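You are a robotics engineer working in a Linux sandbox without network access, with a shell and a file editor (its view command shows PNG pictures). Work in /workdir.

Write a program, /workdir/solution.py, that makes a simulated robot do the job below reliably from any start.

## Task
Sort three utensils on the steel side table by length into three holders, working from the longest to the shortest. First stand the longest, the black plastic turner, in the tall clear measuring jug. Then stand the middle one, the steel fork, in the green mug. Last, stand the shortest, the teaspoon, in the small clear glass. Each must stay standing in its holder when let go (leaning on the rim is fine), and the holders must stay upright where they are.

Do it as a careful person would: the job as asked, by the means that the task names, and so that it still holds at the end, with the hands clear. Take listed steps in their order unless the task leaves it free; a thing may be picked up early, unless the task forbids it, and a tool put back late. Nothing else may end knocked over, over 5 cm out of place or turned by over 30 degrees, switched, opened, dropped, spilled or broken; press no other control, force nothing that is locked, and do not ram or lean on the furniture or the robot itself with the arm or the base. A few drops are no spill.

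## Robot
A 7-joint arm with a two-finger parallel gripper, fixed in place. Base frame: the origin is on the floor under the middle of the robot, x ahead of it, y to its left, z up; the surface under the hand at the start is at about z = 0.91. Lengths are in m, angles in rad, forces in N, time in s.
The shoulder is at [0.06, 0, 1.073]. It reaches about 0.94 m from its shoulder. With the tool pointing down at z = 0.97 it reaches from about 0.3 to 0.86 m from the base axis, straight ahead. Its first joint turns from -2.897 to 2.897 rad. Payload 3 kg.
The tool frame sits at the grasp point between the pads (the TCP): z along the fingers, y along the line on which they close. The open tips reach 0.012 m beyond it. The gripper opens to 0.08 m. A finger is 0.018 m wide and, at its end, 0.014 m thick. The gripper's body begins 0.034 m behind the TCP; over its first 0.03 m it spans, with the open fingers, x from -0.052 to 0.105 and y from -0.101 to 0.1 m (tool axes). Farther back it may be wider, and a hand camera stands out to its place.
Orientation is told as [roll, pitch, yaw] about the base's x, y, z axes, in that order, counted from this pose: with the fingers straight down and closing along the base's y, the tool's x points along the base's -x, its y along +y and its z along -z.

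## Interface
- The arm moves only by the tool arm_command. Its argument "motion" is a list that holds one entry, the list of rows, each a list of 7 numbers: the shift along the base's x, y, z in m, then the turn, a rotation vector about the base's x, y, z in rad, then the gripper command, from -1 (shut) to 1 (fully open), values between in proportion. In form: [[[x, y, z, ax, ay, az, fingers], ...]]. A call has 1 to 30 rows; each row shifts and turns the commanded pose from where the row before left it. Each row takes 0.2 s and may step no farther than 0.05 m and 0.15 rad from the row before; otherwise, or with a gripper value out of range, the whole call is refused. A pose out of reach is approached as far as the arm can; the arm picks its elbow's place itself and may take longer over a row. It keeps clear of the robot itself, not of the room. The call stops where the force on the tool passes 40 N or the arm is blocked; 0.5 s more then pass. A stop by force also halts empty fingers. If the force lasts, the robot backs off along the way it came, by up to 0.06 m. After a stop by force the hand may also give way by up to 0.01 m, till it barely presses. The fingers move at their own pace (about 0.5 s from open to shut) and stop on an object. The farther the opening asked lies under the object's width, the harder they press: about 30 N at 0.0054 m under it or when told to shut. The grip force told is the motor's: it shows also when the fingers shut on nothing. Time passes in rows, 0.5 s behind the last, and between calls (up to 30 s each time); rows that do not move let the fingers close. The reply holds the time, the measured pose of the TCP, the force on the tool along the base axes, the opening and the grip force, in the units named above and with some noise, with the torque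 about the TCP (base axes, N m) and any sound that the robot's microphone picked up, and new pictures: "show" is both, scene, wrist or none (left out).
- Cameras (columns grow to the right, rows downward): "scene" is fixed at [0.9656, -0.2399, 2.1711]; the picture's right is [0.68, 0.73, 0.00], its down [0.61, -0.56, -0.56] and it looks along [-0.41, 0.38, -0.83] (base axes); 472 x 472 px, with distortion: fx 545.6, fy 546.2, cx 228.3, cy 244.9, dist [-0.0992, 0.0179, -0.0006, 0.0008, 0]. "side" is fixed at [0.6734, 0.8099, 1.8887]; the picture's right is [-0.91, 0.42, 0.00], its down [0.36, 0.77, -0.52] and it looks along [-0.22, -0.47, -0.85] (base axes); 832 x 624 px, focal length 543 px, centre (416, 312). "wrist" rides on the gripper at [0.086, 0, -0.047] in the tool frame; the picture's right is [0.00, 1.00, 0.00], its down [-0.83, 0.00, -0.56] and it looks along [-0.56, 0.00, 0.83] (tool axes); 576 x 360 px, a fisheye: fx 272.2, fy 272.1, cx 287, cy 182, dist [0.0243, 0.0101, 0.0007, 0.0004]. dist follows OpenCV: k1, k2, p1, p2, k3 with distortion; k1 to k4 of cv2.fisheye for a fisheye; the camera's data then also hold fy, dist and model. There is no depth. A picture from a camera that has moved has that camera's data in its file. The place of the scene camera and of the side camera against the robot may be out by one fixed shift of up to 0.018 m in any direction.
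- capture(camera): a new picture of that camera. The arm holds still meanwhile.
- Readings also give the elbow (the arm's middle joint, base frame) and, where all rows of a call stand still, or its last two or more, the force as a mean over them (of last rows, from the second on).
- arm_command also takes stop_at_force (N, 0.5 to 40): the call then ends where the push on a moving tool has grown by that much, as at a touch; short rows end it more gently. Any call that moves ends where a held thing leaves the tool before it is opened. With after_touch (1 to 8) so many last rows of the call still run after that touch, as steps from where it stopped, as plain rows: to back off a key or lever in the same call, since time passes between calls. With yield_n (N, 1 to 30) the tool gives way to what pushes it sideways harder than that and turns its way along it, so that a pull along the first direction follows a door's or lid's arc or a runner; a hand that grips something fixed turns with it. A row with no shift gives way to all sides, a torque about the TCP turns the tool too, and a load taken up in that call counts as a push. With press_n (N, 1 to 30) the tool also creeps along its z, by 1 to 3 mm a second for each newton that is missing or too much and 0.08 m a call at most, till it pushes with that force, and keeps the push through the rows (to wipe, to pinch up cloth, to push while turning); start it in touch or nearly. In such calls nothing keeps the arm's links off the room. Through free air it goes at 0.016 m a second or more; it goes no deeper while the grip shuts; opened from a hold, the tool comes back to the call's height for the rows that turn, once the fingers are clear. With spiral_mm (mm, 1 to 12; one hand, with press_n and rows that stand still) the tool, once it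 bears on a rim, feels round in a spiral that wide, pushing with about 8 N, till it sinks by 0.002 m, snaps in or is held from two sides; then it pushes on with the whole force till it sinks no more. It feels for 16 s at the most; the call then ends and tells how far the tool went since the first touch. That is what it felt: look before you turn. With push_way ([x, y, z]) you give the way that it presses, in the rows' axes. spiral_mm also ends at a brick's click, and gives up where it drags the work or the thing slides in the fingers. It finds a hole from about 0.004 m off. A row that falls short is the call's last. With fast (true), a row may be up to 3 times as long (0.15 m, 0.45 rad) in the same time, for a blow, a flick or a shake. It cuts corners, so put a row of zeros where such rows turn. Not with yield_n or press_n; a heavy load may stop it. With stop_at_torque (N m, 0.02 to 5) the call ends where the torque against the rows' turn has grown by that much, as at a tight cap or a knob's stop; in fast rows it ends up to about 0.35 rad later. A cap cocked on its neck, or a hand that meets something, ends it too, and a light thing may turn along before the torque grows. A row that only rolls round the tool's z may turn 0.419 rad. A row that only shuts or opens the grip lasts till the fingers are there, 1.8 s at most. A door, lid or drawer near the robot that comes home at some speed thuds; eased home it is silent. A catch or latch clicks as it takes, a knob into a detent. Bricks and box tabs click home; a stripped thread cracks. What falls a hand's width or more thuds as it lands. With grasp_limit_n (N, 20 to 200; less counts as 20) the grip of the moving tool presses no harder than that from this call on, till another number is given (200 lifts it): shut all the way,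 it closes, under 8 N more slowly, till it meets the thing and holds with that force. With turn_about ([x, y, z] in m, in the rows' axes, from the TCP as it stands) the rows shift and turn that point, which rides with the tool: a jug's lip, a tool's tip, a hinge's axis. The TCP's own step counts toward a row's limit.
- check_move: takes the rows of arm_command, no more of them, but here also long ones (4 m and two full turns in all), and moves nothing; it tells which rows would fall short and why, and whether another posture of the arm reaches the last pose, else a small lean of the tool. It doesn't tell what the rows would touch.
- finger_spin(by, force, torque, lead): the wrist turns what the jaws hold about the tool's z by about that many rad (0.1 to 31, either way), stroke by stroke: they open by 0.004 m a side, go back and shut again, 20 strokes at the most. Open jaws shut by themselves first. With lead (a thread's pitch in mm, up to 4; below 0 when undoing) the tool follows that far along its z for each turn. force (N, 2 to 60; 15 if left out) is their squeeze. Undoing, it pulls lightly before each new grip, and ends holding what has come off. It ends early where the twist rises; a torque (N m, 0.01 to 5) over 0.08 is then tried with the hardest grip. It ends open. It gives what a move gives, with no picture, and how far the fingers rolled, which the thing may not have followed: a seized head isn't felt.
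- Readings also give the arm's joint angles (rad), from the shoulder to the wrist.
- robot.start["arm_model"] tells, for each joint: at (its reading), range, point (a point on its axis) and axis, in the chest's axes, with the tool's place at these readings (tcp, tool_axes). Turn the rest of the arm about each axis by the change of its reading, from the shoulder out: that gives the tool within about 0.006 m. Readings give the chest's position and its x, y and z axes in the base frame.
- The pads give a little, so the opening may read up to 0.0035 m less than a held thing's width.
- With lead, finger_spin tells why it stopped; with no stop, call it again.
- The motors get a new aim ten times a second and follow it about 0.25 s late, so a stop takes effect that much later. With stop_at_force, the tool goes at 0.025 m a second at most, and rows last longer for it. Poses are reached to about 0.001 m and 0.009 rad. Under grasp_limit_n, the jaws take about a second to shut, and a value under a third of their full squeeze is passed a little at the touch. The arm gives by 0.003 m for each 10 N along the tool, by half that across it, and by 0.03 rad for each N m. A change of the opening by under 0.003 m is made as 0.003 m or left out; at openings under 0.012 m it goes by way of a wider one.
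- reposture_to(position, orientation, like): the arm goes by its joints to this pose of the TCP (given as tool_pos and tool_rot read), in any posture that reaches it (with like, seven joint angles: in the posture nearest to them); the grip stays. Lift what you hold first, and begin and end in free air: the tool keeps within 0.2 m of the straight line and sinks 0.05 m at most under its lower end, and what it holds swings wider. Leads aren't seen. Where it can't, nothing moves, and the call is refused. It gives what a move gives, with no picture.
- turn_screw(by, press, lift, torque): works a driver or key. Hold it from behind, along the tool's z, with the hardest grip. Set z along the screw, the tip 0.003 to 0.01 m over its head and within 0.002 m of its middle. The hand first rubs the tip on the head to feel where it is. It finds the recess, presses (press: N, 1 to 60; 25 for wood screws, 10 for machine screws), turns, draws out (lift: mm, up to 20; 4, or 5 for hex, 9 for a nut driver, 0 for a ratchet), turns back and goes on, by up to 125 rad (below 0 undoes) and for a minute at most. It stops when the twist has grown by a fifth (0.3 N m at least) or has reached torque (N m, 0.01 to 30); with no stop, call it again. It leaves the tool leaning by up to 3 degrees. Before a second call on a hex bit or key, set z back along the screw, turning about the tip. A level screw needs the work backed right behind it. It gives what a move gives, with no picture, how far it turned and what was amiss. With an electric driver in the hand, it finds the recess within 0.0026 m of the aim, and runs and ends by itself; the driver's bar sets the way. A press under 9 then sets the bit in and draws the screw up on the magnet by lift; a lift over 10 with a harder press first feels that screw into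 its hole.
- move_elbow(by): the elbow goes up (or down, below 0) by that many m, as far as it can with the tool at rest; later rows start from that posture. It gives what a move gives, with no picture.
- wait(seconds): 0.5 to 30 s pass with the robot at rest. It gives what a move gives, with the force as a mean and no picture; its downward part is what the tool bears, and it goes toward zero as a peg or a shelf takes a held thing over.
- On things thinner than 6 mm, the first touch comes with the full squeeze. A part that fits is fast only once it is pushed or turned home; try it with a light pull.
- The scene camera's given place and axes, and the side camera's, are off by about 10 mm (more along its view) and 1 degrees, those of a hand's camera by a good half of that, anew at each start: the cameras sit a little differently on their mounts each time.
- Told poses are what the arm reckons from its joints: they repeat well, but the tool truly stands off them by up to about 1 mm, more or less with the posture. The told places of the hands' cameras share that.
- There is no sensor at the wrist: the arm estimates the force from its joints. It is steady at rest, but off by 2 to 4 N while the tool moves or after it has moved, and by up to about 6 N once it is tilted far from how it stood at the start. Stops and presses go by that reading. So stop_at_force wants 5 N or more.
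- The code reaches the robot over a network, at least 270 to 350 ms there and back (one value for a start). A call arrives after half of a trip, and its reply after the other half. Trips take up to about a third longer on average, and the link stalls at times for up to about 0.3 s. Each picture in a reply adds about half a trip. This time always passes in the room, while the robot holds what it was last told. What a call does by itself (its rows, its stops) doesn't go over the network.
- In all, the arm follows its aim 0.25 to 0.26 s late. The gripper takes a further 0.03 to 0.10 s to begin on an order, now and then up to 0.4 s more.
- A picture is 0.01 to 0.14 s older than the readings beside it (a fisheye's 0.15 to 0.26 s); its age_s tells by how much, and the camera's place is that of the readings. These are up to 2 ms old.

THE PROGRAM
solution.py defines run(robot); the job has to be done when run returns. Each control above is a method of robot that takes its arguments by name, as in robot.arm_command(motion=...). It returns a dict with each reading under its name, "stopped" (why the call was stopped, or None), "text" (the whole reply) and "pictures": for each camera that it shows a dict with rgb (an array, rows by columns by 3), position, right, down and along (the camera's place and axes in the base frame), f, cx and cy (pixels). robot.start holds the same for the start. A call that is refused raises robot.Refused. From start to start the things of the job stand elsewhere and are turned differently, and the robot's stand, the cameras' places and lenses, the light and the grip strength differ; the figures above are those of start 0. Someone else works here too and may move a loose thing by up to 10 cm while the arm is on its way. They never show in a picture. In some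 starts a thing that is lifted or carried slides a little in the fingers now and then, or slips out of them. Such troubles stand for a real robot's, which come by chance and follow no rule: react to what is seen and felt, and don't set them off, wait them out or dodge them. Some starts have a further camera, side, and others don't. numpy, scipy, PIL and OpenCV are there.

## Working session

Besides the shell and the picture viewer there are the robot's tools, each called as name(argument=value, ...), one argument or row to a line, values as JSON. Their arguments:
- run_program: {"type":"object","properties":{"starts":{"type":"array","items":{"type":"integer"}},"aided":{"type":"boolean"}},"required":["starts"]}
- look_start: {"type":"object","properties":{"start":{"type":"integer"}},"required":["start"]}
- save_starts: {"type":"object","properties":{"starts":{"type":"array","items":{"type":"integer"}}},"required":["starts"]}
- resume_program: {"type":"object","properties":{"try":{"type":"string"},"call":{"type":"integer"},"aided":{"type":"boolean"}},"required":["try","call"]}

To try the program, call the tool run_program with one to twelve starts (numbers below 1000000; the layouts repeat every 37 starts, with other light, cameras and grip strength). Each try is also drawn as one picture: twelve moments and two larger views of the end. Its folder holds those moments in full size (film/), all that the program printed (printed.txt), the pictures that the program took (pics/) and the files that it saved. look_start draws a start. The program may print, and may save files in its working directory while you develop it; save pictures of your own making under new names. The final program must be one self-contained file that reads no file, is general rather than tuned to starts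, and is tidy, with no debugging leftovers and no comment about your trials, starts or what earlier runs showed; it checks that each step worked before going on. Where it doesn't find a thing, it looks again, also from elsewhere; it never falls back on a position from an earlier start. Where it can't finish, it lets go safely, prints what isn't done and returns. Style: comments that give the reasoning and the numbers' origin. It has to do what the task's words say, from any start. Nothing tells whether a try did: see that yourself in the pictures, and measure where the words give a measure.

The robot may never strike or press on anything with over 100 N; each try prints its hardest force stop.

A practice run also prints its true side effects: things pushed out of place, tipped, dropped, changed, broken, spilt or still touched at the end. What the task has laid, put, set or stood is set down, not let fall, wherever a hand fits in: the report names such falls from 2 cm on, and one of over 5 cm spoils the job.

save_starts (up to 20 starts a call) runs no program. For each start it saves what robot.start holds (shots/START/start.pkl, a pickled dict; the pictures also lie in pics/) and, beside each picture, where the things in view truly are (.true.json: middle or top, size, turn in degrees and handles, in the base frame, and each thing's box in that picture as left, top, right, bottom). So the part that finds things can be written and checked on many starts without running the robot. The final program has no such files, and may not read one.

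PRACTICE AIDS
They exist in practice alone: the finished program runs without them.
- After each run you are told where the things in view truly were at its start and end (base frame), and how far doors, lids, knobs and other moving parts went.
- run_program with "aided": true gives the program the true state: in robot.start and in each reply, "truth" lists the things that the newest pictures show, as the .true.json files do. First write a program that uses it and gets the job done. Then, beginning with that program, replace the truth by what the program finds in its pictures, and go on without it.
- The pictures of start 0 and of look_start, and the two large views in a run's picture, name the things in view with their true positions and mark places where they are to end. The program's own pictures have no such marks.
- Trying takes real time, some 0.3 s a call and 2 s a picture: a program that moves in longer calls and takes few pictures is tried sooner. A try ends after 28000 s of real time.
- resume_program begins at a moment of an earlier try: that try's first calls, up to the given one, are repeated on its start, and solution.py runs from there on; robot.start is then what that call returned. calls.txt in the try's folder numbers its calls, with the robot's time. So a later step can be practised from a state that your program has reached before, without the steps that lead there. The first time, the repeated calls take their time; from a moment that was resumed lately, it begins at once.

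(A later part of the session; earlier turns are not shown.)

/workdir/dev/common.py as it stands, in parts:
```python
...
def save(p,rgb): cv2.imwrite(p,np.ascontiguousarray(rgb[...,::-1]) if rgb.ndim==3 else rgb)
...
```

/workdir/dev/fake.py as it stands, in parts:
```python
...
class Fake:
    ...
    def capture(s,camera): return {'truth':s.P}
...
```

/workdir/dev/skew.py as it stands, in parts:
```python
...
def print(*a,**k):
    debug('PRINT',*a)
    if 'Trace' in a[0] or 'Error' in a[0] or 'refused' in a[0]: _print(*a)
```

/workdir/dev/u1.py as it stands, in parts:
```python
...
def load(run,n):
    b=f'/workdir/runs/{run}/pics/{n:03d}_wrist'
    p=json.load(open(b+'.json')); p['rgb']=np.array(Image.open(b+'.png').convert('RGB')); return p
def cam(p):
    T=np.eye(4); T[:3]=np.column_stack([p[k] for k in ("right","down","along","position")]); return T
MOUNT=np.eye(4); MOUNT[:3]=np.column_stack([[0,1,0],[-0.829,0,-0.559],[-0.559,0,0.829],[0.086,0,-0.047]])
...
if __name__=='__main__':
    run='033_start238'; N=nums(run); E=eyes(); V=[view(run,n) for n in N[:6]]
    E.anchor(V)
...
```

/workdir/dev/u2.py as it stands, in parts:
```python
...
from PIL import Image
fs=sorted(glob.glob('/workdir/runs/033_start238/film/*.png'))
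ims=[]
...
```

View /workdir/dev/a.png

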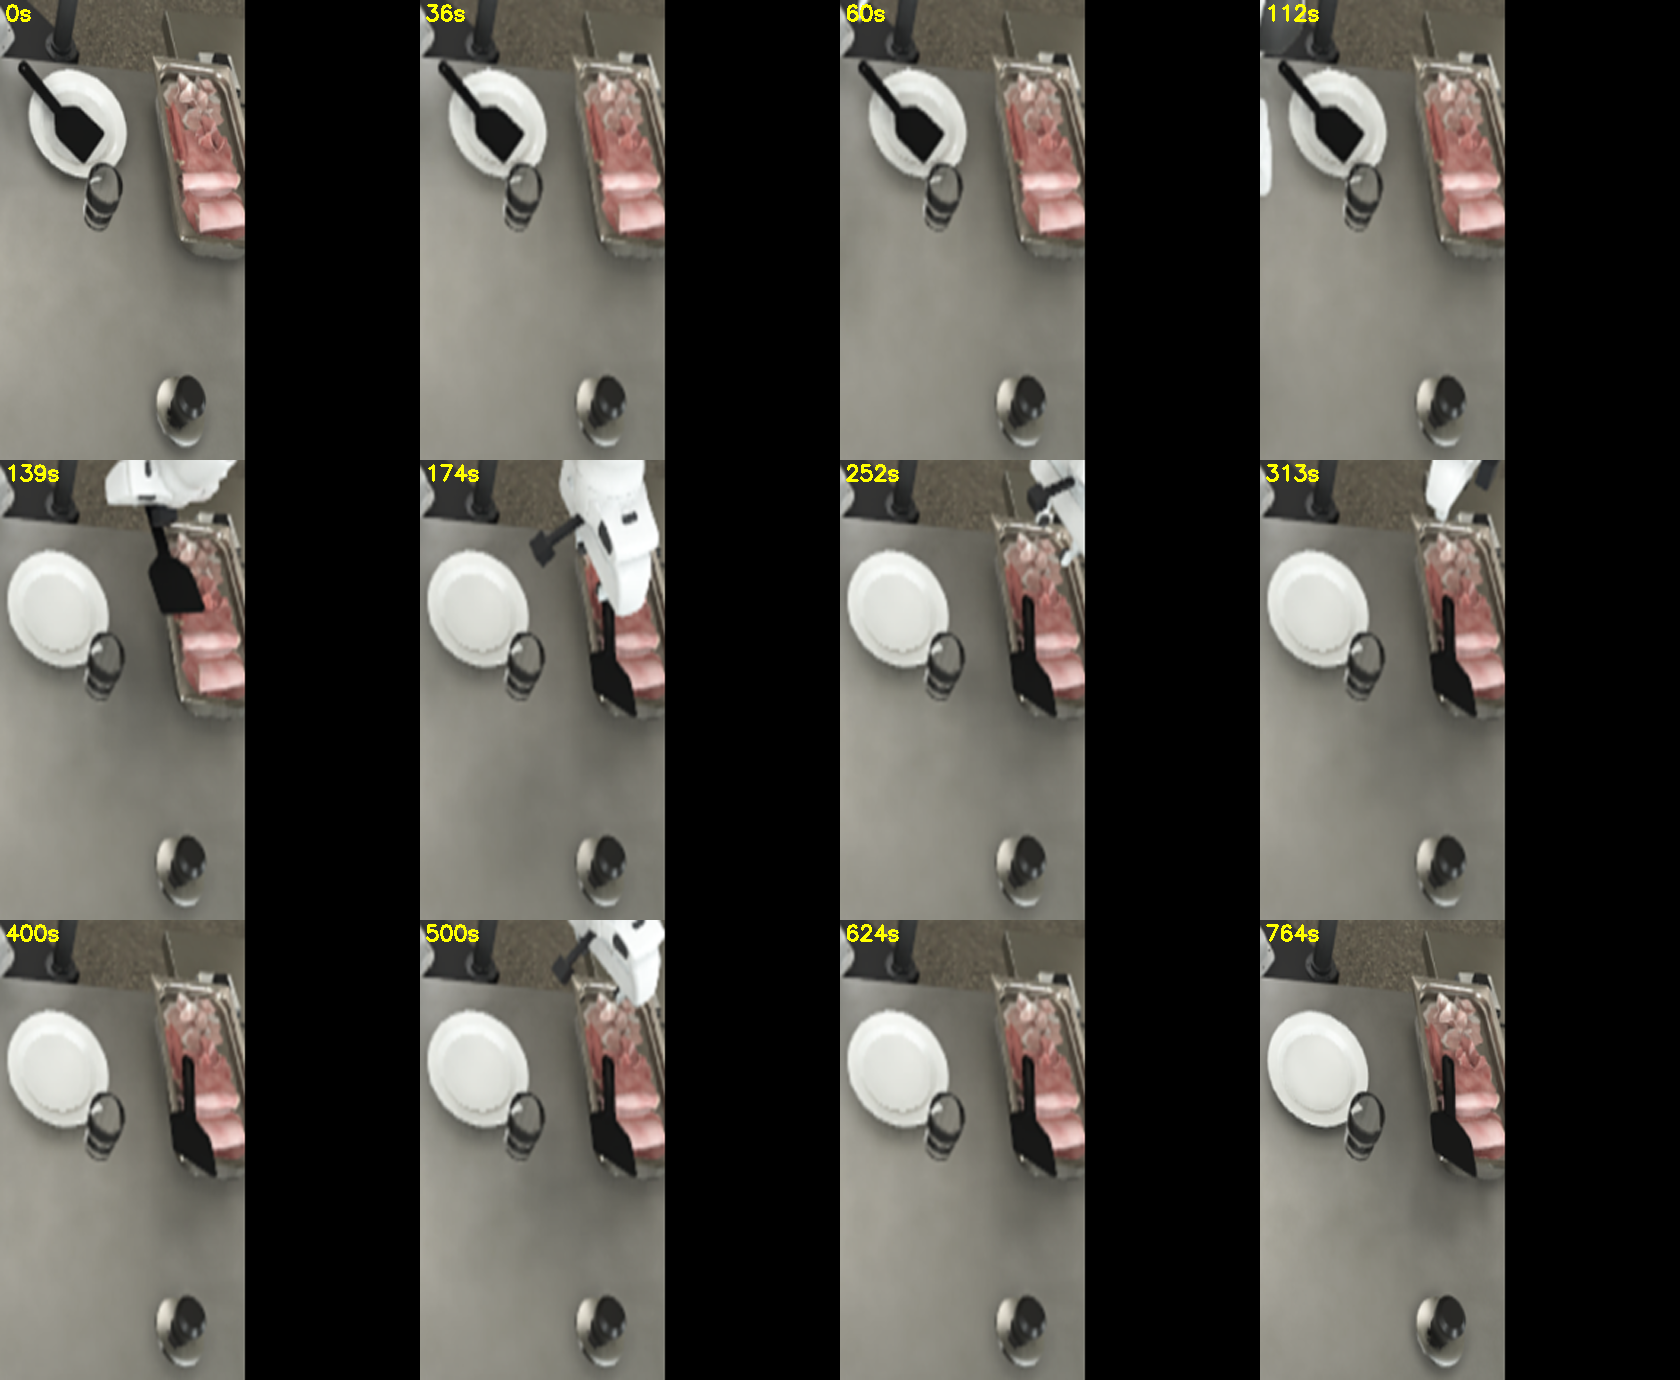

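```bash
cd /workdir/dev; cat > u3.py <<'EOF'
from u1 import *
run='033_start238'; N=[52,61,64,89,93,97,100,102,105]
ims=[]
for n in N:
    p=load(run,n); im=p['rgb'].copy(); cv2.putText(im,str(n),(40,30),0,.8,(255,255,0),2); ims.append(im)
    T=cam(p)@np.linalg.inv(MOUNT); print(n,T[:3,3],T[:3,2],T[:3,0])
Image.fromarray(np.vstack([np.hstack(ims[k:k+3]) for k in (0,3,6)])).save('a.png')
fs=sorted(glob.glob('/workdir/runs/033_start238/film/*.png'))
a,b=[np.float32(Image.open(fs[k]).convert('RGB')) for k in (0,10)]
Image.fromarray(cv2.resize(np.uint8(np.clip(128+2*(a-b),0,255))[:,120:520],(900,900))).save('b.png')
EOF
python u3.py; cat /workdir/shots/*/*.true.json /workdir/shots/*/pics/*.true.json 2>/dev/null | grep -o '"name": "[^"]*"' | sort | uniq -c | sort -rn | head -40
```

```text
52 [0.476 0.41  1.091] [-0.011 -0.01  -1.   ] [ 0.715  0.699 -0.015]
61 [0.132 0.298 1.018] [-0.189 -0.536 -0.822] [-0.27  -0.777  0.569]
64 [0.127 0.281 0.964] [-0.195 -0.536 -0.821] [-0.276 -0.774  0.57 ]
89 [-0.014  0.597  1.01 ] [ 0.494  0.285 -0.821] [0.712 0.41  0.571]
93 [-0.001  0.597  1.008] [ 0.501  0.272 -0.821] [0.723 0.391 0.57 ]
97 [0.103 0.551 1.143] [-0.095  0.161 -0.983] [ 0.492 -0.851 -0.187]
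100 [0.136 0.584 1.143] [-0.164  0.097 -0.982] [ 0.852 -0.488 -0.19 ]
102 [0.045 0.589 1.119] [-0.254  0.096 -0.963] [ 0.902 -0.337 -0.271]
105 [0.153 0.541 1.09 ] [ 0.235 -0.057 -0.97 ] [ 0.946 -0.218  0.242]
    120 "name": "teaspoon"
    120 "name": "tea mug"
    120 "name": "small glass"
    120 "name": "measuring jug"
    120 "name": "fork"
    120 "name": "black turner"
     87 "name": "cured ham slice"
     45 "name": "ham slice"
     39 "name": "white dish"
      3 "name": "drain shelf"
```

View /workdir/dev/a.png

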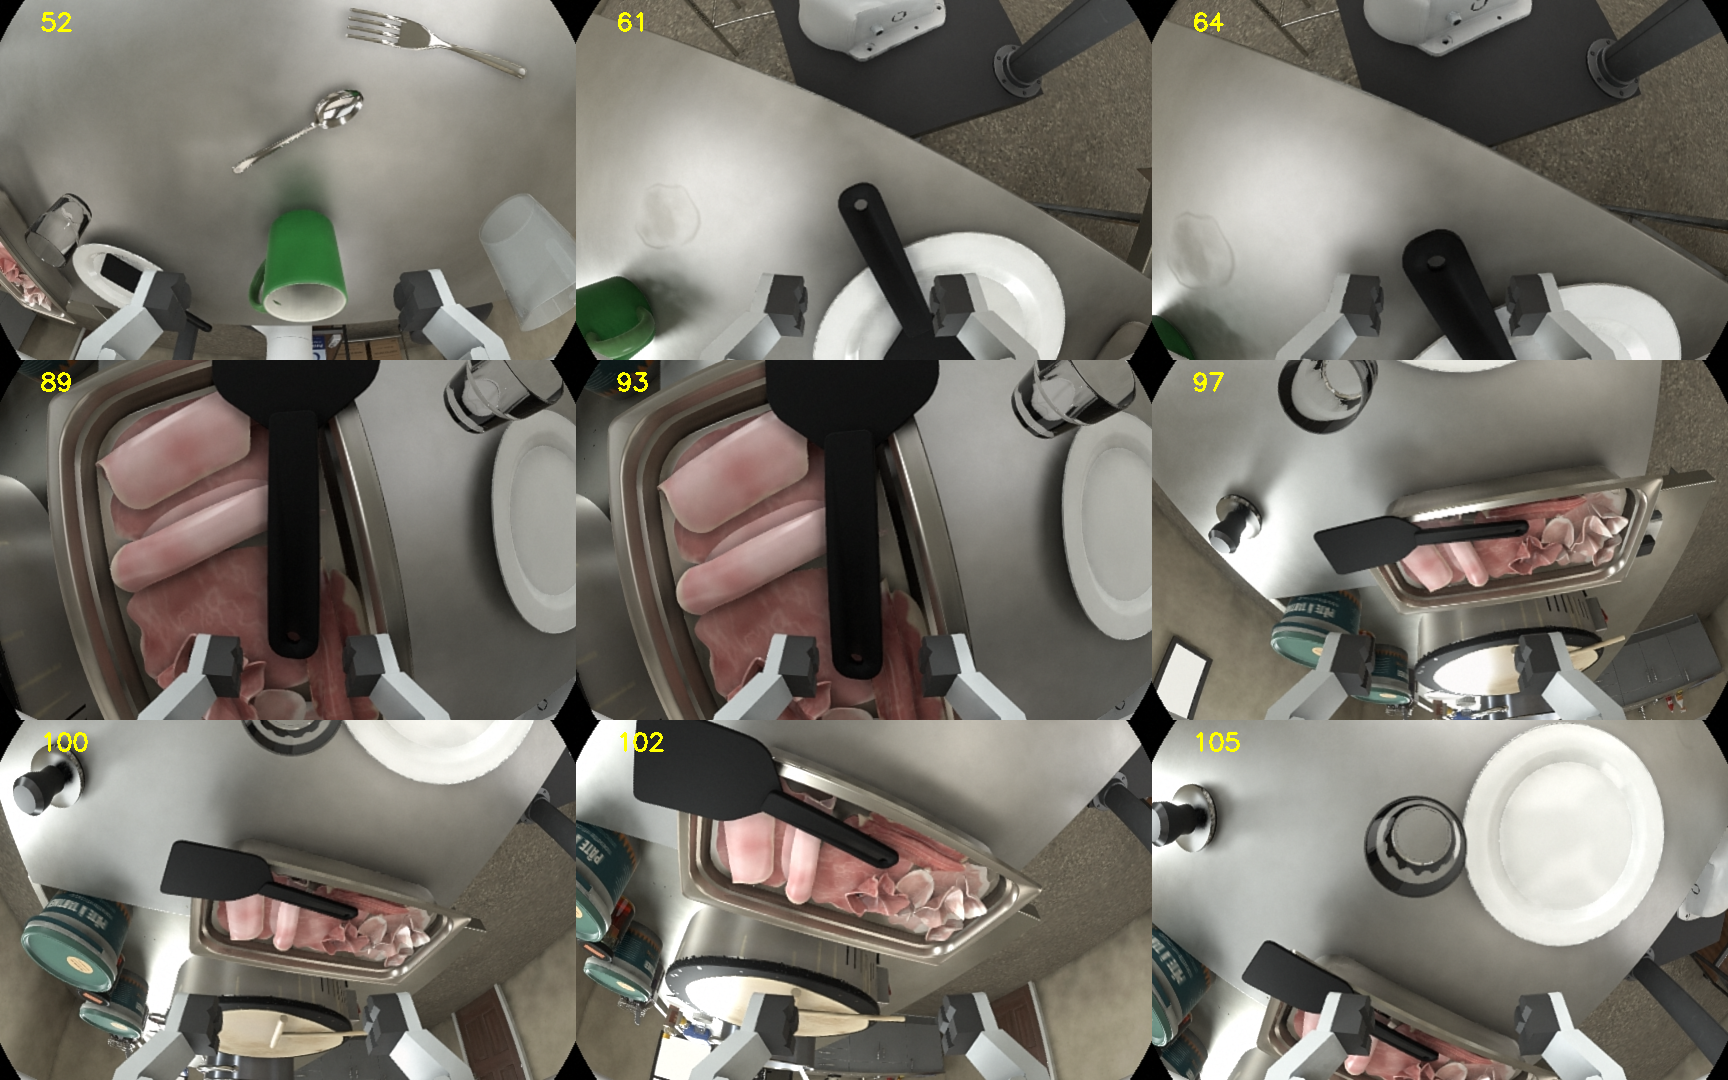

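View /workdir/dev/b.png

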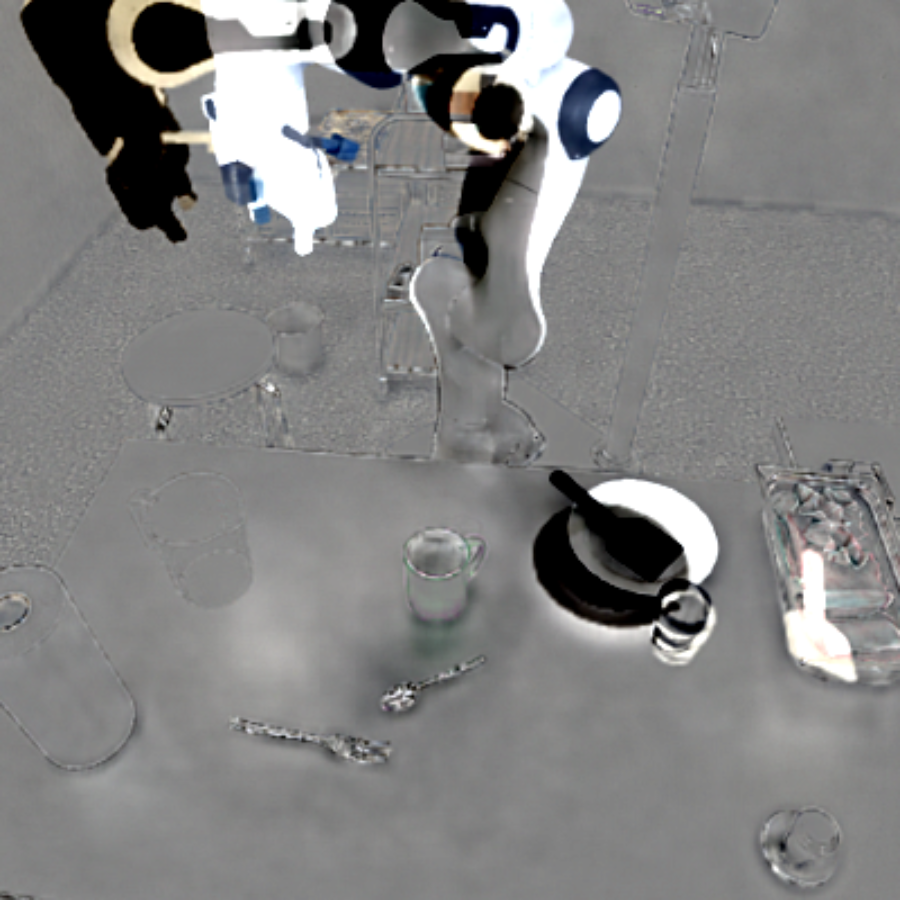

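```bash
cd /workdir; cat > solution.py <<'EOF'
def run(robot):
    s = robot.start
    print({k: s[k] for k in ("clock", "tool_pos", "tool_rot", "ft_force", "grip_width", "joint angles", "stopped")})
    seen = {}
    for camera in ("scene", "side", "wrist"):
        for t in robot.capture(camera=camera).get("truth") or []:
            seen[t["name"]] = t
    for name in ("white dish", "black turner", "small glass"):
        if name in seen:
            print(name, {k: seen[name].get(k) for k in ("centre", "yaw", "tilt")})
EOF
```

```text
(no output)
```

resume_program(
  try="033_start238",
  call=52,
  aided=true,
)

```text
start 238: the program ran to its end; ended at 132 s after 3 calls; force stops 0; side effects: pad dish was pushed out of place; turner is still touched; picture: runs/034_start238/film.png
truly, at the start (base frame, m): black turner middle [0.116, 0.358, 0.932], turned -85.0 degrees; measuring jug middle [0.603, 0.075, 0.982], turned -60.0 degrees; fork middle [0.622, 0.361, 0.921], turned 129.0 degrees; tea mug middle [0.365, 0.301, 0.957], turned 174.0 degrees; teaspoon middle [0.464, 0.396, 0.917], turned -10.0 degrees; small glass middle [0.192, 0.535, 0.95], turned -55.0 degrees
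truly, at the end (base frame, m): black turner middle [0.152, 0.36, 0.934], turned -108.0 degrees; measuring jug middle [0.603, 0.075, 0.982], turned -60.0 degrees; fork middle [0.622, 0.361, 0.921], turned 129.0 degrees; tea mug middle [0.365, 0.301, 0.957], turned 174.0 degrees; teaspoon middle [0.464, 0.396, 0.917], turned -10.0 degrees; small glass middle [0.201, 0.547, 0.95], turned -48.0 degrees; white dish middle [0.17, 0.412, 0.921], turned 101.0 degrees; cured ham slice middle [-0.019, 0.567, 0.953], its own corners [[-0.001, 0.608, 0.953], [-0.06, 0.55, 0.951], [-0.038, 0.523, 0.957], [0.024, 0.583, 0.955]], 64% lying open; cured ham slice middle [-0.098, 0.53, 0.958], its own corners [[-0.073, 0.533, 0.951], [-0.106, 0.554, 0.951], [-0.113, 0.536, 0.973], [-0.089, 0.523, 0.972]], 38% lying open; cured ham slice middle [-0.102, 0.558, 0.96], its own corners [[-0.071, 0.546, 0.966], [-0.115, 0.582, 0.968], [-0.134, 0.546, 0.958], [-0.108, 0.537, 0.975]], 54% lying open; cured ham slice middle [-0.104, 0.561, 0.95], its own corners [[-0.044, 0.549, 0.95], [-0.124, 0.623, 0.95], [-0.16, 0.563, 0.95], [-0.095, 0.502, 0.95]], 100% lying open; cured ham slice middle [-0.084, 0.591, 0.956], its own corners [[-0.048, 0.577, 0.954], [-0.086, 0.612, 0.966], [-0.117, 0.592, 0.953], [-0.085, 0.582, 0.968]], 37% lying open; drain shelf middle [-0.033, 0.626, 0.931], turned 133.0 degrees; ham pan middle [-0.033, 0.626, 0.943], turned 133.0 degrees; ham slice middle [-0.062, 0.612, 0.961], its own corners [[-0.045, 0.615, 0.976], [-0.069, 0.639, 0.964], [-0.085, 0.594, 0.966], [-0.05, 0.596, 0.969]], 46% lying open; ham slice middle [-0.034, 0.627, 0.95], its own corners [[0.026, 0.61, 0.95], [-0.04, 0.684, 0.95], [-0.091, 0.649, 0.95], [-0.029, 0.568, 0.95]], 100% lying open
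{'clock': 129.9, 'tool_pos': [0.1243, 0.2753, 0.9411], 'tool_rot': [-0.002, 0.613, 1.225], 'ft_force': [-0.8, 0.4, 2.7], 'grip_width': 0.0248, 'joint angles': [1.258, -0.204, 0.052, 2.639, 0.058, 1.319, 0.049], 'stopped': None}
white dish {'centre': [0.17, 0.412, 0.921], 'yaw': 101.0, 'tilt': 0}
black turner {'centre': [0.152, 0.36, 0.934], 'yaw': -108.0, 'tilt': 2}
small glass {'centre': [0.201, 0.547, 0.95], 'yaw': -48.0, 'tilt': 0}
```

resume_program(
  try="033_start238",
  call=53,
  aided=true,
)

```text
start 238: the program ran to its end; ended at 134 s after 3 calls; force stops 0; side effects: pad dish was pushed out of place; turner is still touched; picture: runs/035_start238/film.png
truly, at the start (base frame, m): black turner middle [0.116, 0.358, 0.932], turned -85.0 degrees; measuring jug middle [0.603, 0.075, 0.982], turned -60.0 degrees; fork middle [0.622, 0.361, 0.921], turned 129.0 degrees; tea mug middle [0.365, 0.301, 0.957], turned 174.0 degrees; teaspoon middle [0.464, 0.396, 0.917], turned -10.0 degrees; small glass middle [0.192, 0.535, 0.95], turned -55.0 degrees
truly, at the end (base frame, m): black turner middle [0.16, 0.381, 1.009], turned -109.0 degrees; measuring jug middle [0.603, 0.075, 0.982], turned -60.0 degrees; fork middle [0.622, 0.361, 0.921], turned 129.0 degrees; tea mug middle [0.365, 0.301, 0.957], turned 174.0 degrees; teaspoon middle [0.464, 0.396, 0.917], turned -10.0 degrees; small glass middle [0.201, 0.547, 0.95], turned -48.0 degrees; white dish middle [0.17, 0.412, 0.921], turned 101.0 degrees; cured ham slice middle [-0.019, 0.567, 0.953], its own corners [[-0.001, 0.608, 0.953], [-0.06, 0.55, 0.951], [-0.038, 0.523, 0.957], [0.024, 0.583, 0.955]], 64% lying open; cured ham slice middle [-0.098, 0.53, 0.958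], its own corners [[-0.073, 0.533, 0.951], [-0.106, 0.554, 0.951], [-0.113, 0.536, 0.973], [-0.089, 0.523, 0.972]], 38% lying open; cured ham slice middle [-0.102, 0.558, 0.96], its own corners [[-0.071, 0.546, 0.966], [-0.115, 0.582, 0.968], [-0.134, 0.546, 0.958], [-0.108, 0.537, 0.975]], 54% lying open; cured ham slice middle [-0.104, 0.561, 0.95], its own corners [[-0.044, 0.549, 0.95], [-0.124, 0.623, 0.95], [-0.16, 0.563, 0.95], [-0.095, 0.502, 0.95]], 100% lying open; cured ham slice middle [-0.084, 0.591, 0.956], its own corners [[-0.048, 0.577, 0.954], [-0.086, 0.612, 0.966], [-0.117, 0.592, 0.953], [-0.085, 0.582, 0.968]], 37% lying open; ham slice middle [-0.062, 0.612, 0.961], its own corners [[-0.045, 0.615, 0.976], [-0.069, 0.639, 0.964], [-0.085, 0.594, 0.966], [-0.05, 0.596, 0.969]], 46% lying open; drain shelf middle [-0.033, 0.626, 0.931], turned 133.0 degrees; ham slice middle [-0.034, 0.627, 0.95], its own corners [[0.026, 0.61, 0.95], [-0.04, 0.684, 0.95], [-0.091, 0.649, 0.95], [-0.029, 0.568, 0.95]], 100% lying open; ham pan middle [-0.033, 0.626, 0.943], turned 133.0 degrees
{'clock': 131.6, 'tool_pos': [0.1318, 0.2959, 1.0166], 'tool_rot': [-0.003, 0.611, 1.217], 'ft_force': [-0.8, -0.8, -0.4], 'grip_width': 0.0248, 'joint angles': [1.241, -0.276, 0.059, 2.487, 0.056, 1.541, 0.056], 'stopped': None}
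white dish {'centre': [0.17, 0.412, 0.921], 'yaw': 101.0, 'tilt': 0}
black turner {'centre': [0.16, 0.38, 1.009], 'yaw': -109.0, 'tilt': 2}
small glass {'centre': [0.201, 0.547, 0.95], 'yaw': -48.0, 'tilt': 0}
```

resume_program(
  try="033_start238",
  call=54,
  aided=true,
)

```text
start 238: the program ran to its end; ended at 137 s after 3 calls; force stops 0; side effects: pad dish was pushed out of place; turner is still touched; picture: runs/036_start238/film.png
truly, at the start (base frame, m): black turner middle [0.116, 0.358, 0.932], turned -85.0 degrees; measuring jug middle [0.603, 0.075, 0.982], turned -60.0 degrees; fork middle [0.622, 0.361, 0.921], turned 129.0 degrees; tea mug middle [0.365, 0.301, 0.957], turned 174.0 degrees; teaspoon middle [0.464, 0.396, 0.917], turned -10.0 degrees; small glass middle [0.192, 0.535, 0.95], turned -55.0 degrees
truly, at the end (base frame, m): black turner middle [0.141, 0.4, 1.033], turned -110.0 degrees; measuring jug middle [0.603, 0.075, 0.982], turned -60.0 degrees; fork middle [0.622, 0.361, 0.921], turned 129.0 degrees; tea mug middle [0.365, 0.301, 0.957], turned 174.0 degrees; teaspoon middle [0.464, 0.396, 0.917], turned -10.0 degrees; small glass middle [0.201, 0.547, 0.95], turned -48.0 degrees; white dish middle [0.17, 0.412, 0.921], turned 101.0 degrees; cured ham slice middle [-0.019, 0.567, 0.953], its own corners [[-0.001, 0.608, 0.953], [-0.06, 0.55, 0.951], [-0.038, 0.523, 0.957], [0.024, 0.583, 0.955]], 64% lying open; cured ham slice middle [-0.098, 0.53, 0.958], its own corners [[-0.073, 0.533, 0.951], [-0.106, 0.554, 0.951], [-0.113, 0.536, 0.973], [-0.089, 0.523, 0.972]], 38% lying open; cured ham slice middle [-0.102, 0.558, 0.96], its own corners [[-0.071, 0.546, 0.966], [-0.115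, 0.582, 0.968], [-0.134, 0.546, 0.958], [-0.108, 0.537, 0.975]], 54% lying open; cured ham slice middle [-0.104, 0.561, 0.95], its own corners [[-0.044, 0.549, 0.95], [-0.124, 0.623, 0.95], [-0.16, 0.563, 0.95], [-0.095, 0.502, 0.95]], 100% lying open; cured ham slice middle [-0.084, 0.591, 0.956], its own corners [[-0.048, 0.577, 0.954], [-0.086, 0.612, 0.966], [-0.117, 0.592, 0.953], [-0.085, 0.582, 0.968]], 37% lying open; ham slice middle [-0.062, 0.612, 0.961], its own corners [[-0.045, 0.615, 0.976], [-0.069, 0.639, 0.964], [-0.085, 0.594, 0.966], [-0.05, 0.596, 0.969]], 46% lying open; ham slice middle [-0.034, 0.627, 0.95], its own corners [[0.026, 0.61, 0.95], [-0.04, 0.684, 0.95], [-0.091, 0.649, 0.95], [-0.029, 0.568, 0.95]], 100% lying open; drain shelf middle [-0.033, 0.626, 0.931], turned 133.0 degrees; ham pan middle [-0.033, 0.626, 0.943], turned 133.0 degrees
{'clock': 134.8, 'tool_pos': [0.1113, 0.3162, 1.0381], 'tool_rot': [0.0, 0.58, 1.204], 'ft_force': [-1.1, -1.7, -0.9], 'grip_width': 0.0248, 'joint angles': [1.262, -0.284, 0.091, 2.429, 0.099, 1.571, 0.106], 'stopped': None}
white dish {'centre': [0.17, 0.412, 0.921], 'yaw': 101.0, 'tilt': 0}
black turner {'centre': [0.141, 0.4, 1.033], 'yaw': -110.0, 'tilt': 1}
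small glass {'centre': [0.201, 0.547, 0.95], 'yaw': -48.0, 'tilt': 0}
```

```bash
cd /workdir; cp dev/final_031.py solution.py; ls runs | tail -4; sed -n 312,512p solution.py; sed -n 1203,1282p solution.py; sed -n 899,930p solution.py
```

```text
033_start247
034_start238
035_start238
036_start238

def apart(shape, one, others):
    """How far the shape's ends lie from each other in two poses."""
    return norm(apply(one, shape.corners) - apply(others, shape.corners)).max(-1)
# ---------------------------------------------------------------- the arm's model

def row_of_balls(start, end, count, radius):
    return [(*point, radius) for point in np.linspace(start, end, count)]


# Balls (x, y, z, radius in the tool frame) that cover the hand: the spans of the robot's
# description, shared out among its parts as the hand shows in profile.
HAND_BALLS = np.array(
    row_of_balls((0, -0.082, -0.057), (0, 0.082, -0.057), 9, 0.024)        # palm
    + row_of_balls((0, -0.076, -0.086), (0, 0.076, -0.086), 5, 0.034)      # back of the hand
    + row_of_balls((-0.039, -0.012, -0.056), (-0.039, 0.012, -0.056), 2, 0.018)  # box on its side
    + row_of_balls((0.093, -0.006, -0.062), (0.093, 0.006, -0.062), 2, 0.022)    # camera
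    + row_of_balls((0.07, 0, -0.08), (0.045, 0, -0.092), 2, 0.012)         # camera's stalk
    + [(0, 0, -0.135, 0.072), (0, 0, -0.2, 0.058), (0, 0, -0.25, 0.055)])  # last link


MAST = (-0.17, 0.16, 0.04, 3.0)  # the pole on the robot's own stand: x, y, radius, top


def finger_balls(opening):
    """Balls over both fingers, which are 18 mm wide and 14 mm thick at the tip."""
    return np.array([(0, side * (opening / 2 + out), z, radius) for side in (-1, 1)
                     for out, z, radius in ((0.007, 0.003, 0.011), (0.014, -0.019, 0.015))])


class Arm:
    """Kinematics from robot.start["arm_model"], for many postures at once."""

    def __init__(self, start):
        model, chest = start["arm_model"], np.array(start["chest position"])
        self.home = np.array(model["at"])
        self.low, self.high = np.array(model["range"]).T
        self.points = np.array(model["point"]) + chest
        self.axes = unit(np.array(model["axis"]))
        self.shoulder = self.points[0]
        self.tool = pose(model["tcp"] + chest,
                         Rotation.from_matrix(np.array(model["tool_axes"]).T).as_rotvec())

    def forward(self, joints):
        """The tool's poses, and a point and the axis of each joint."""
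        link = np.tile(np.eye(4), (len(joints), 1, 1))
        points, axes = [], []
        for point, axis, angle in zip(self.points, self.axes, (joints - self.home).T):
            points.append(link[:, :3, :3] @ point + link[:, :3, 3])
            axes.append(link[:, :3, :3] @ axis)
            cross, angle = np.cross(np.eye(3), axis), angle[:, None, None]
            link[:, :3, :3] = link[:, :3, :3] @ (np.eye(3) + np.sin(angle) * cross
                                                 + (1 - np.cos(angle)) * (cross @ cross))
            link[:, :3, 3] = points[-1] - link[:, :3, :3] @ point
        return link @ self.tool, np.stack(points, 1), np.stack(axes, 1)

    def solve(self, goals, joints, settle=0):
        """Damped least squares from these postures; gives the postures and their misses.

        For `settle` further rounds the spare freedom eases the joints off their ends and keeps
        the elbow up.  Without it the steps are the shortest, as are the robot's own in a row.
        """
        for step in range(settle + 15):
            tools, points, axes = self.forward(joints)
            # A turn of 1 rad counts as 0.3 m.
            miss = np.hstack([goals[..., :3, 3] - tools[:, :3, 3], 0.3 * turn_between(tools, goals)])
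            columns = np.concatenate([np.cross(axes, tools[:, None, :3, 3] - points), 0.3 * axes], 2)
            rows = columns.transpose(0, 2, 1)
            ease = np.zeros_like(joints)
            if step < settle:
                ease = np.clip(joints, self.low + 0.4, self.high - 0.4) - joints
                ease[:, 2] -= 0.1 * joints[:, 2]
            change = ease + (columns @ np.linalg.solve(rows @ columns + 2e-4 * np.eye(6),
                                                       miss[..., None] - rows @ ease[..., None]))[..., 0]
            change /= np.maximum(1, np.abs(change).max(1, keepdims=True) / 0.35)
            joints = np.clip(joints + change, self.low + 0.04, self.high - 0.04)
        return joints, norm(miss)

    def bend(self, joints, points):
        """The nearest postures that have the TCP at these points, however the tool turns."""
        for _ in range(8):
            tools, pivots, axes = self.forward(joints)
            columns = np.cross(axes, tools[:, None, :3, 3] - pivots)
            change = (columns @ np.linalg.solve(columns.transpose(0, 2, 1) @ columns + 1e-3 * np.eye(3),
                                                (points - tools[:, :3, 3])[..., None]))[..., 0]
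            joints = np.clip(joints + np.clip(change, -0.3, 0.3), self.low + 0.04, self.high - 0.04)
            joints[:, 3] = np.maximum(joints[:, 3], 0.56)
        return joints

    def seeds(self, goals):
        """Eight postures for each goal to search from, spread over the wrist's two rolls."""
        wrists = [(-1.4, -2.6), (-1.4, -0.5), (-1.4, 1.2), (0, -3), (0, -1.5), (0, 0), (1.4, -2), (1.4, 0.5)]
        joints = np.tile([[0, 0.3, 0, 1.7, five, 1.2, seven] for five, seven in wrists], (len(goals), 1, 1))
        joints[:, :, 0] = bearing(goals[:, :3, 3] - self.shoulder)[:, None]
        return joints

    def overreach(self, tools):
        """A guess at the elbow's strain from the wrist's distance alone; infinite out of reach."""
        # The wrist lies 0.2075 m behind the TCP and 0.088 m off the tool's axis, to any side;
        # the straight arm holds it 0.719 m from the shoulder.
        shoulder = apply(np.linalg.inv(tools), self.shoulder[None])[..., 0, :]
        distance = np.hypot(norm(shoulder[..., :2]) - 0.088, shoulder[..., 2] + 0.2075)
        return np.where(distance > 0.719, np.inf, np.clip((distance - 0.70) / 0.01, 0, None))

    def strain(self, joints):
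        """0 for an easy posture; it grows near the joints' ends and with a straight elbow or wrist."""
        to_end = np.minimum(joints - self.low, self.high - joints)
        # The elbow is straight at 0.47 rad, where the arm cannot follow a row outward, and the
        # wrist at 0, where its two rolls line up and would have to spin.  Turned past 1.9 rad,
        # the shoulder could take the hand behind the mast, from where no route leads back.
        short = np.column_stack([0.3 - to_end, 0.85 - joints[:, 3], 0.45 - joints[:, 5], np.abs(joints[:, 4]) - 2.2])
        return np.where((joints[:, 3] > 0.56) & (joints[:, 5] > 0.15) & (np.abs(joints[:, 0]) < 1.9),
                        6 * np.clip(short, 0, None).sum(1) + 0.3 * np.abs(joints[:, 2]), np.inf)

    def clearance(self, joints, obstacles, opening, load):
        """The least gap from hand, arm and load (balls in the tool frame) to anything else."""
        tools, points, axes = self.forward(joints)
        elbow, wrist = points[:, 3], points[:, 5]
        # Wrist and forearm are about 0.11 m thick, and bulge along the sixth axis.
        links = np.stack([wrist, wrist + 0.055 * axes[:, 5], wrist - 0.055 * axes[:, 5]]
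                         + [wrist + share * (elbow - wrist) for share in (0.25, 0.5, 0.75, 1)], 1)
        obstacles = [*obstacles, MAST]
        gap = np.minimum(hand_clearance(tools, obstacles, opening, load),
                         np.minimum(gaps(links, obstacles), links[..., 2] - TABLE).min(1) - 0.058)
        # The robot's own column and upper arm, as rods of 0.085 m radius.
        balls = np.vstack([HAND_BALLS, load])
        centres = apply(tools, balls[:, :3]) - self.shoulder
        for rod in (-0.35 * UP[None], elbow - self.shoulder):
            along = np.clip((centres @ rod[:, :, None]) / (rod ** 2).sum(1)[:, None, None], 0, 1)
            gap = np.minimum(gap, (norm(centres - along * rod[:, None]) - balls[:, 3]).min(1) - 0.085)
        return gap


def gaps(points, obstacles):
    """Distance from points to the nearest of these blocks."""
    gap = np.full(points.shape[:-1], 1.0)
    for x, y, radius, top, *hollow in obstacles:
        distance = np.sqrt((points[..., 0] - x) ** 2 + (points[..., 1] - y) ** 2)
        aside = np.maximum(distance - radius, hollow[0] - distance) if hollow else distance - radius
        above = points[..., 2] - top
        gap = np.minimum(gap, np.where((aside > 0) & (above > 0), np.sqrt(aside ** 2 + above ** 2),
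                                       np.maximum(aside, above)))
    return gap


def hand_clearance(tools, obstacles, opening, load):
    """The least gap round the hand.  Only the fingers and the load are meant to meet the table."""
    balls = np.vstack([HAND_BALLS, finger_balls(opening), load])
    centres = apply(tools, balls[:, :3])
    # The table's height is known exactly, so a gap to it counts as 8 mm more than others.
    over_table = centres[..., :len(HAND_BALLS), 2] - HAND_BALLS[:, 3] - TABLE + 0.008
    return np.minimum((gaps(centres, obstacles) - balls[:, 3]).min(-1), over_table.min(-1))


NO_LOAD = np.zeros((0, 4))


@dataclass
class Plan:
    """One of several candidate moves: its tool poses, the postures there, and its cost."""
    index: int
    tools: np.ndarray
    joints: np.ndarray
    cost: float


def plan_moves(arm, joints_now, moves, costs, obstacles, opening, load=NO_LOAD, most=60):
    """Plans for the candidate moves that the arm can make, the cheapest first.

    A move is a list of tool poses along a line; the first is the most hemmed in and the last
    is the one in free air, where the arm arrives.
    """
    def crowding(gap):
        # 4 mm is about what the places are good to; a gap under 30 mm is taken only at need.
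        return np.where(gap < 0.004, np.inf, 3 * np.clip(1 - gap / 0.03, 0, None) ** 2)

    # The costly search for postures is spent on the moves that look best without it.
    rough = costs + arm.overreach(moves).max(1)
    tried = np.flatnonzero(np.isfinite(rough))
    rough[tried] += crowding(hand_clearance(moves[tried], obstacles, opening, load).min(1))
    tried = np.argsort(rough)[:min(most, np.isfinite(rough).sum())]
    if not len(tried):
        return []
    joints = arm.seeds(moves[tried, 0])
    tried, joints = np.repeat(tried, joints.shape[1]), joints.reshape(-1, 7)
    postures, strain, gap = [], 0, 1
    for key in range(moves.shape[1]):
        joints, miss = arm.solve(moves[tried, key], joints, settle=0 if key else 25)
        postures.append(joints)
        strain = np.maximum(strain, np.where(miss < 5e-4, arm.strain(joints), np.inf))
        gap = np.minimum(gap, arm.clearance(joints, obstacles, opening, load))
    total = costs[tried] + strain + crowding(gap) + 0.1 * np.abs(joints - joints_now).sum(1)
    postures, plans = np.stack(postures, 1), {}
    for k in np.argsort(total)[:np.isfinite(total).sum()]:
        plans.setdefault(tried[k], Plan(tried[k], moves[tried[k]], postures[k], total[k]))
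    return list(plans.values())


# ---------------------------------------------------------------- moving

HAND_DOWN = about("y", np.pi)  # the tool at roll, pitch and yaw 0


def either_way(angles):
    return np.union1d(angles, np.negative(angles))


def direct_cost(shape, along, tilt):
    """With the first hold and the greatest tilt, the hand stays highest as it stands the utensil."""
    return 0.05 * (35 - tilt) + 20 * (along - shape.holds[0])


def grips(shape, lying, along, tilt, roll=0, skew=0, flip=0, rise=0):
    """Tool poses on a lying utensil, the openings to come down with, and a cost for each.

    `tilt` points the fingers toward the head, `roll` leans the hand to a side and `skew` turns
    it about the vertical, all in degrees.  Unflipped, the camera is on the head's side.  With
    `rise` the fingers stop that much higher, clear of a thing on which the utensil lies.
    """
    along, tilt, roll, skew, flip = np.broadcast_arrays(along, tilt, roll, skew, flip)
    tools = (pose(apply(lying, shape.point(along))) @ about("z", bearing(lying[:3, 0]) + skew * DEG)
             @ about("x", roll * DEG) @ about("y", -tilt * DEG) @ about("x", np.pi) @ about("z", np.pi * flip))
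    # 7 mm to spare on each side; a wider opening would lift a rolled hand too far off the table.
    openings = 2 * np.interp(along, *shape.halves) + 0.014 + 0.018 * np.abs(np.tan(skew * DEG))
    corner = np.stack([np.full_like(openings, 0.009), openings / 2 + 0.012, np.full_like(openings, 0.012)], 1)
    # The tips' lowest corner stops 0.7 mm over the table, which is the arm's own precision.
    tools[:, 2, 3] = np.maximum(tools[:, 2, 3], TABLE + 0.0007 + (np.abs(tools[:, 2, :3]) * corner).sum(1)) + rise
    # The bite is the pad's area beyond the handle's line: from 40 mm2 on it holds well.
    line = apply(np.linalg.inv(tools) @ lying, shape.point(along[:, None] + np.linspace(-0.02, 0.02, 41)))
    bite = 1e3 * (np.clip(0.012 - line[..., 2], 0, 0.012) * (np.abs(line[..., 0]) < 0.009)).sum(1)
    costs = np.where(bite < 8, np.inf, np.clip(40 / (bite + 1) - 1, 0, None))
    return tools, openings, costs + 0.08 * np.abs(roll) + 0.05 * np.abs(skew)


def lifts(tools, drawn_back=0):
    """Moves 80 mm off the table; drawn back along the fingers, they spare some reach."""
    ways = unit(UP - np.reshape(drawn_back, (-1, 1)) * tools[:, :3, 2])
    return pose(ways[:, None] * np.array([[0], [0.04], [0.08]])) @ tools[:, None]


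def trails(tools, far_end):
    """Moves to these poses, told backward, with a utensil whose far end may hang down at any angle.

    The hand starts with that end raised by 30 degrees and backs in at a slope of about 1 in 2.  So
    the end trails on the table without jamming, while the utensil swings level between the pads.
    """
    way, moves = tools[:, :3, :3] @ far_end * [1, 1, 0], []
    for ahead, up, lean in ((0, 0, 0), (0, 0.2, 0), (0, 0.5, 15), (0.6, 0.85, 22), (1.2, 1.2, 30)):
        moves.append(pose(turn=lean * DEG * unit(np.cross(way, UP))) @ tools)
        moves[-1][:, :3, 3] = tools[:, :3, 3] + ahead * way + up * norm(far_end) * UP
    return np.stack(moves, 1)


def standing_tool(shape, held, lean):
    """The tool as it stands the utensil in its holder at the origin, leaning away from the hand to x."""
    holder = PAIRS[shape]
    shaft = held[:3, :3] @ unit(shape.gripped(held) - shape.tip)
    across = unit(np.cross(shaft, UP))
    tool = np.eye(4)
    tool[:3, :3] = about("y", lean * DEG)[:3, :3] @ [np.cross(across, shaft), across, shaft]
    edges = apply(tool @ held, shape.edges)
    radii, heights = holder.inside
    edges += (heights[0] + shape.thickness / 2 - edges[:, 2].min()) * UP - edges[-1] * [1, 1, 0]
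    # It goes in straight down, so it is put where its edges have the most room at the end.
    inside = edges[edges[:, 2] < holder.top]
    shifts = combinations(np.linspace(-0.04, 0.02, 61), np.linspace(-0.05, 0.05, 101), [0]).T
    room = (np.interp(inside[:, 2], heights, radii) - norm((inside + shifts[:, None])[..., :2])).min(1)
    return pose(edges[-1] - apply(tool @ held, shape.edges)[-1] + shifts[room.argmax()]) @ tool


def level_shift(before, after):
    """The shift and the turn about the vertical that lead from one lying pose to the other."""
    turn = about("z", bearing(after[:3, 0]) - bearing(before[:3, 0]))
    return pose(after[:3, 3] * [1, 1, 0]) @ turn @ pose(before[:3, 3] * [-1, -1, 0])


# ---------------------------------------------------------------- the job

ALL_ROUND = np.arange(0, 360, 30)


    def way_in(self, point, margin):
        """The shortest level shift that brings a point so far inside all edges."""
        local, half = (point - self.place[:3, 3]) @ self.place[:3, :2], self.size / 2 - margin
        return self.place[:3, :2] @ (np.clip(local, -half, half) - local)


def candidates(shape, views, corners, count, slack=0):
    """The best few spots for a thing between two corners, from a search over all cells and turns."""
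    grid = grid_between(*corners)
    scores = edge_scores(shape, views, grid, slack)
    if shape in STEEL:
        # Its edges are faint and its glints fade on a bright top, but little else has both.
        scores = np.clip(scores, 0, None) ** 0.4 * glint_scores(shape, views, grid)
    spots = []
    for _ in range(count):
        turn, row, column = np.unravel_index(scores.argmax(), scores.shape)
        spots.append(pose(grid[row, column], shape.turns[turn] * UP))
        # The next one must lie 24 mm off, or be turned by 30 degrees.
        alike = np.cos(np.subtract(shape.turns, shape.turns[turn])) > np.cos(30 * DEG)
        scores[alike, max(row - 6, 0):row + 7, max(column - 6, 0):column + 7] = -np.inf
    return spots


def contrast(shape, place, views):
    """For each of a utensil's parts, how much more it glints on that part than beside it."""
    glints = seen = 0
    for view in views:
        pixels = view.project(apply(place, shape.patch_points))
        part = sample(view.free, pixels) * (view.pixels_per_metre(place[:3, 3]) * CELL) ** 2
        glints, seen = glints + part * sample(view.glints, pixels), seen + part
    return shape.patch_weights @ glint_level(glints, seen)
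```

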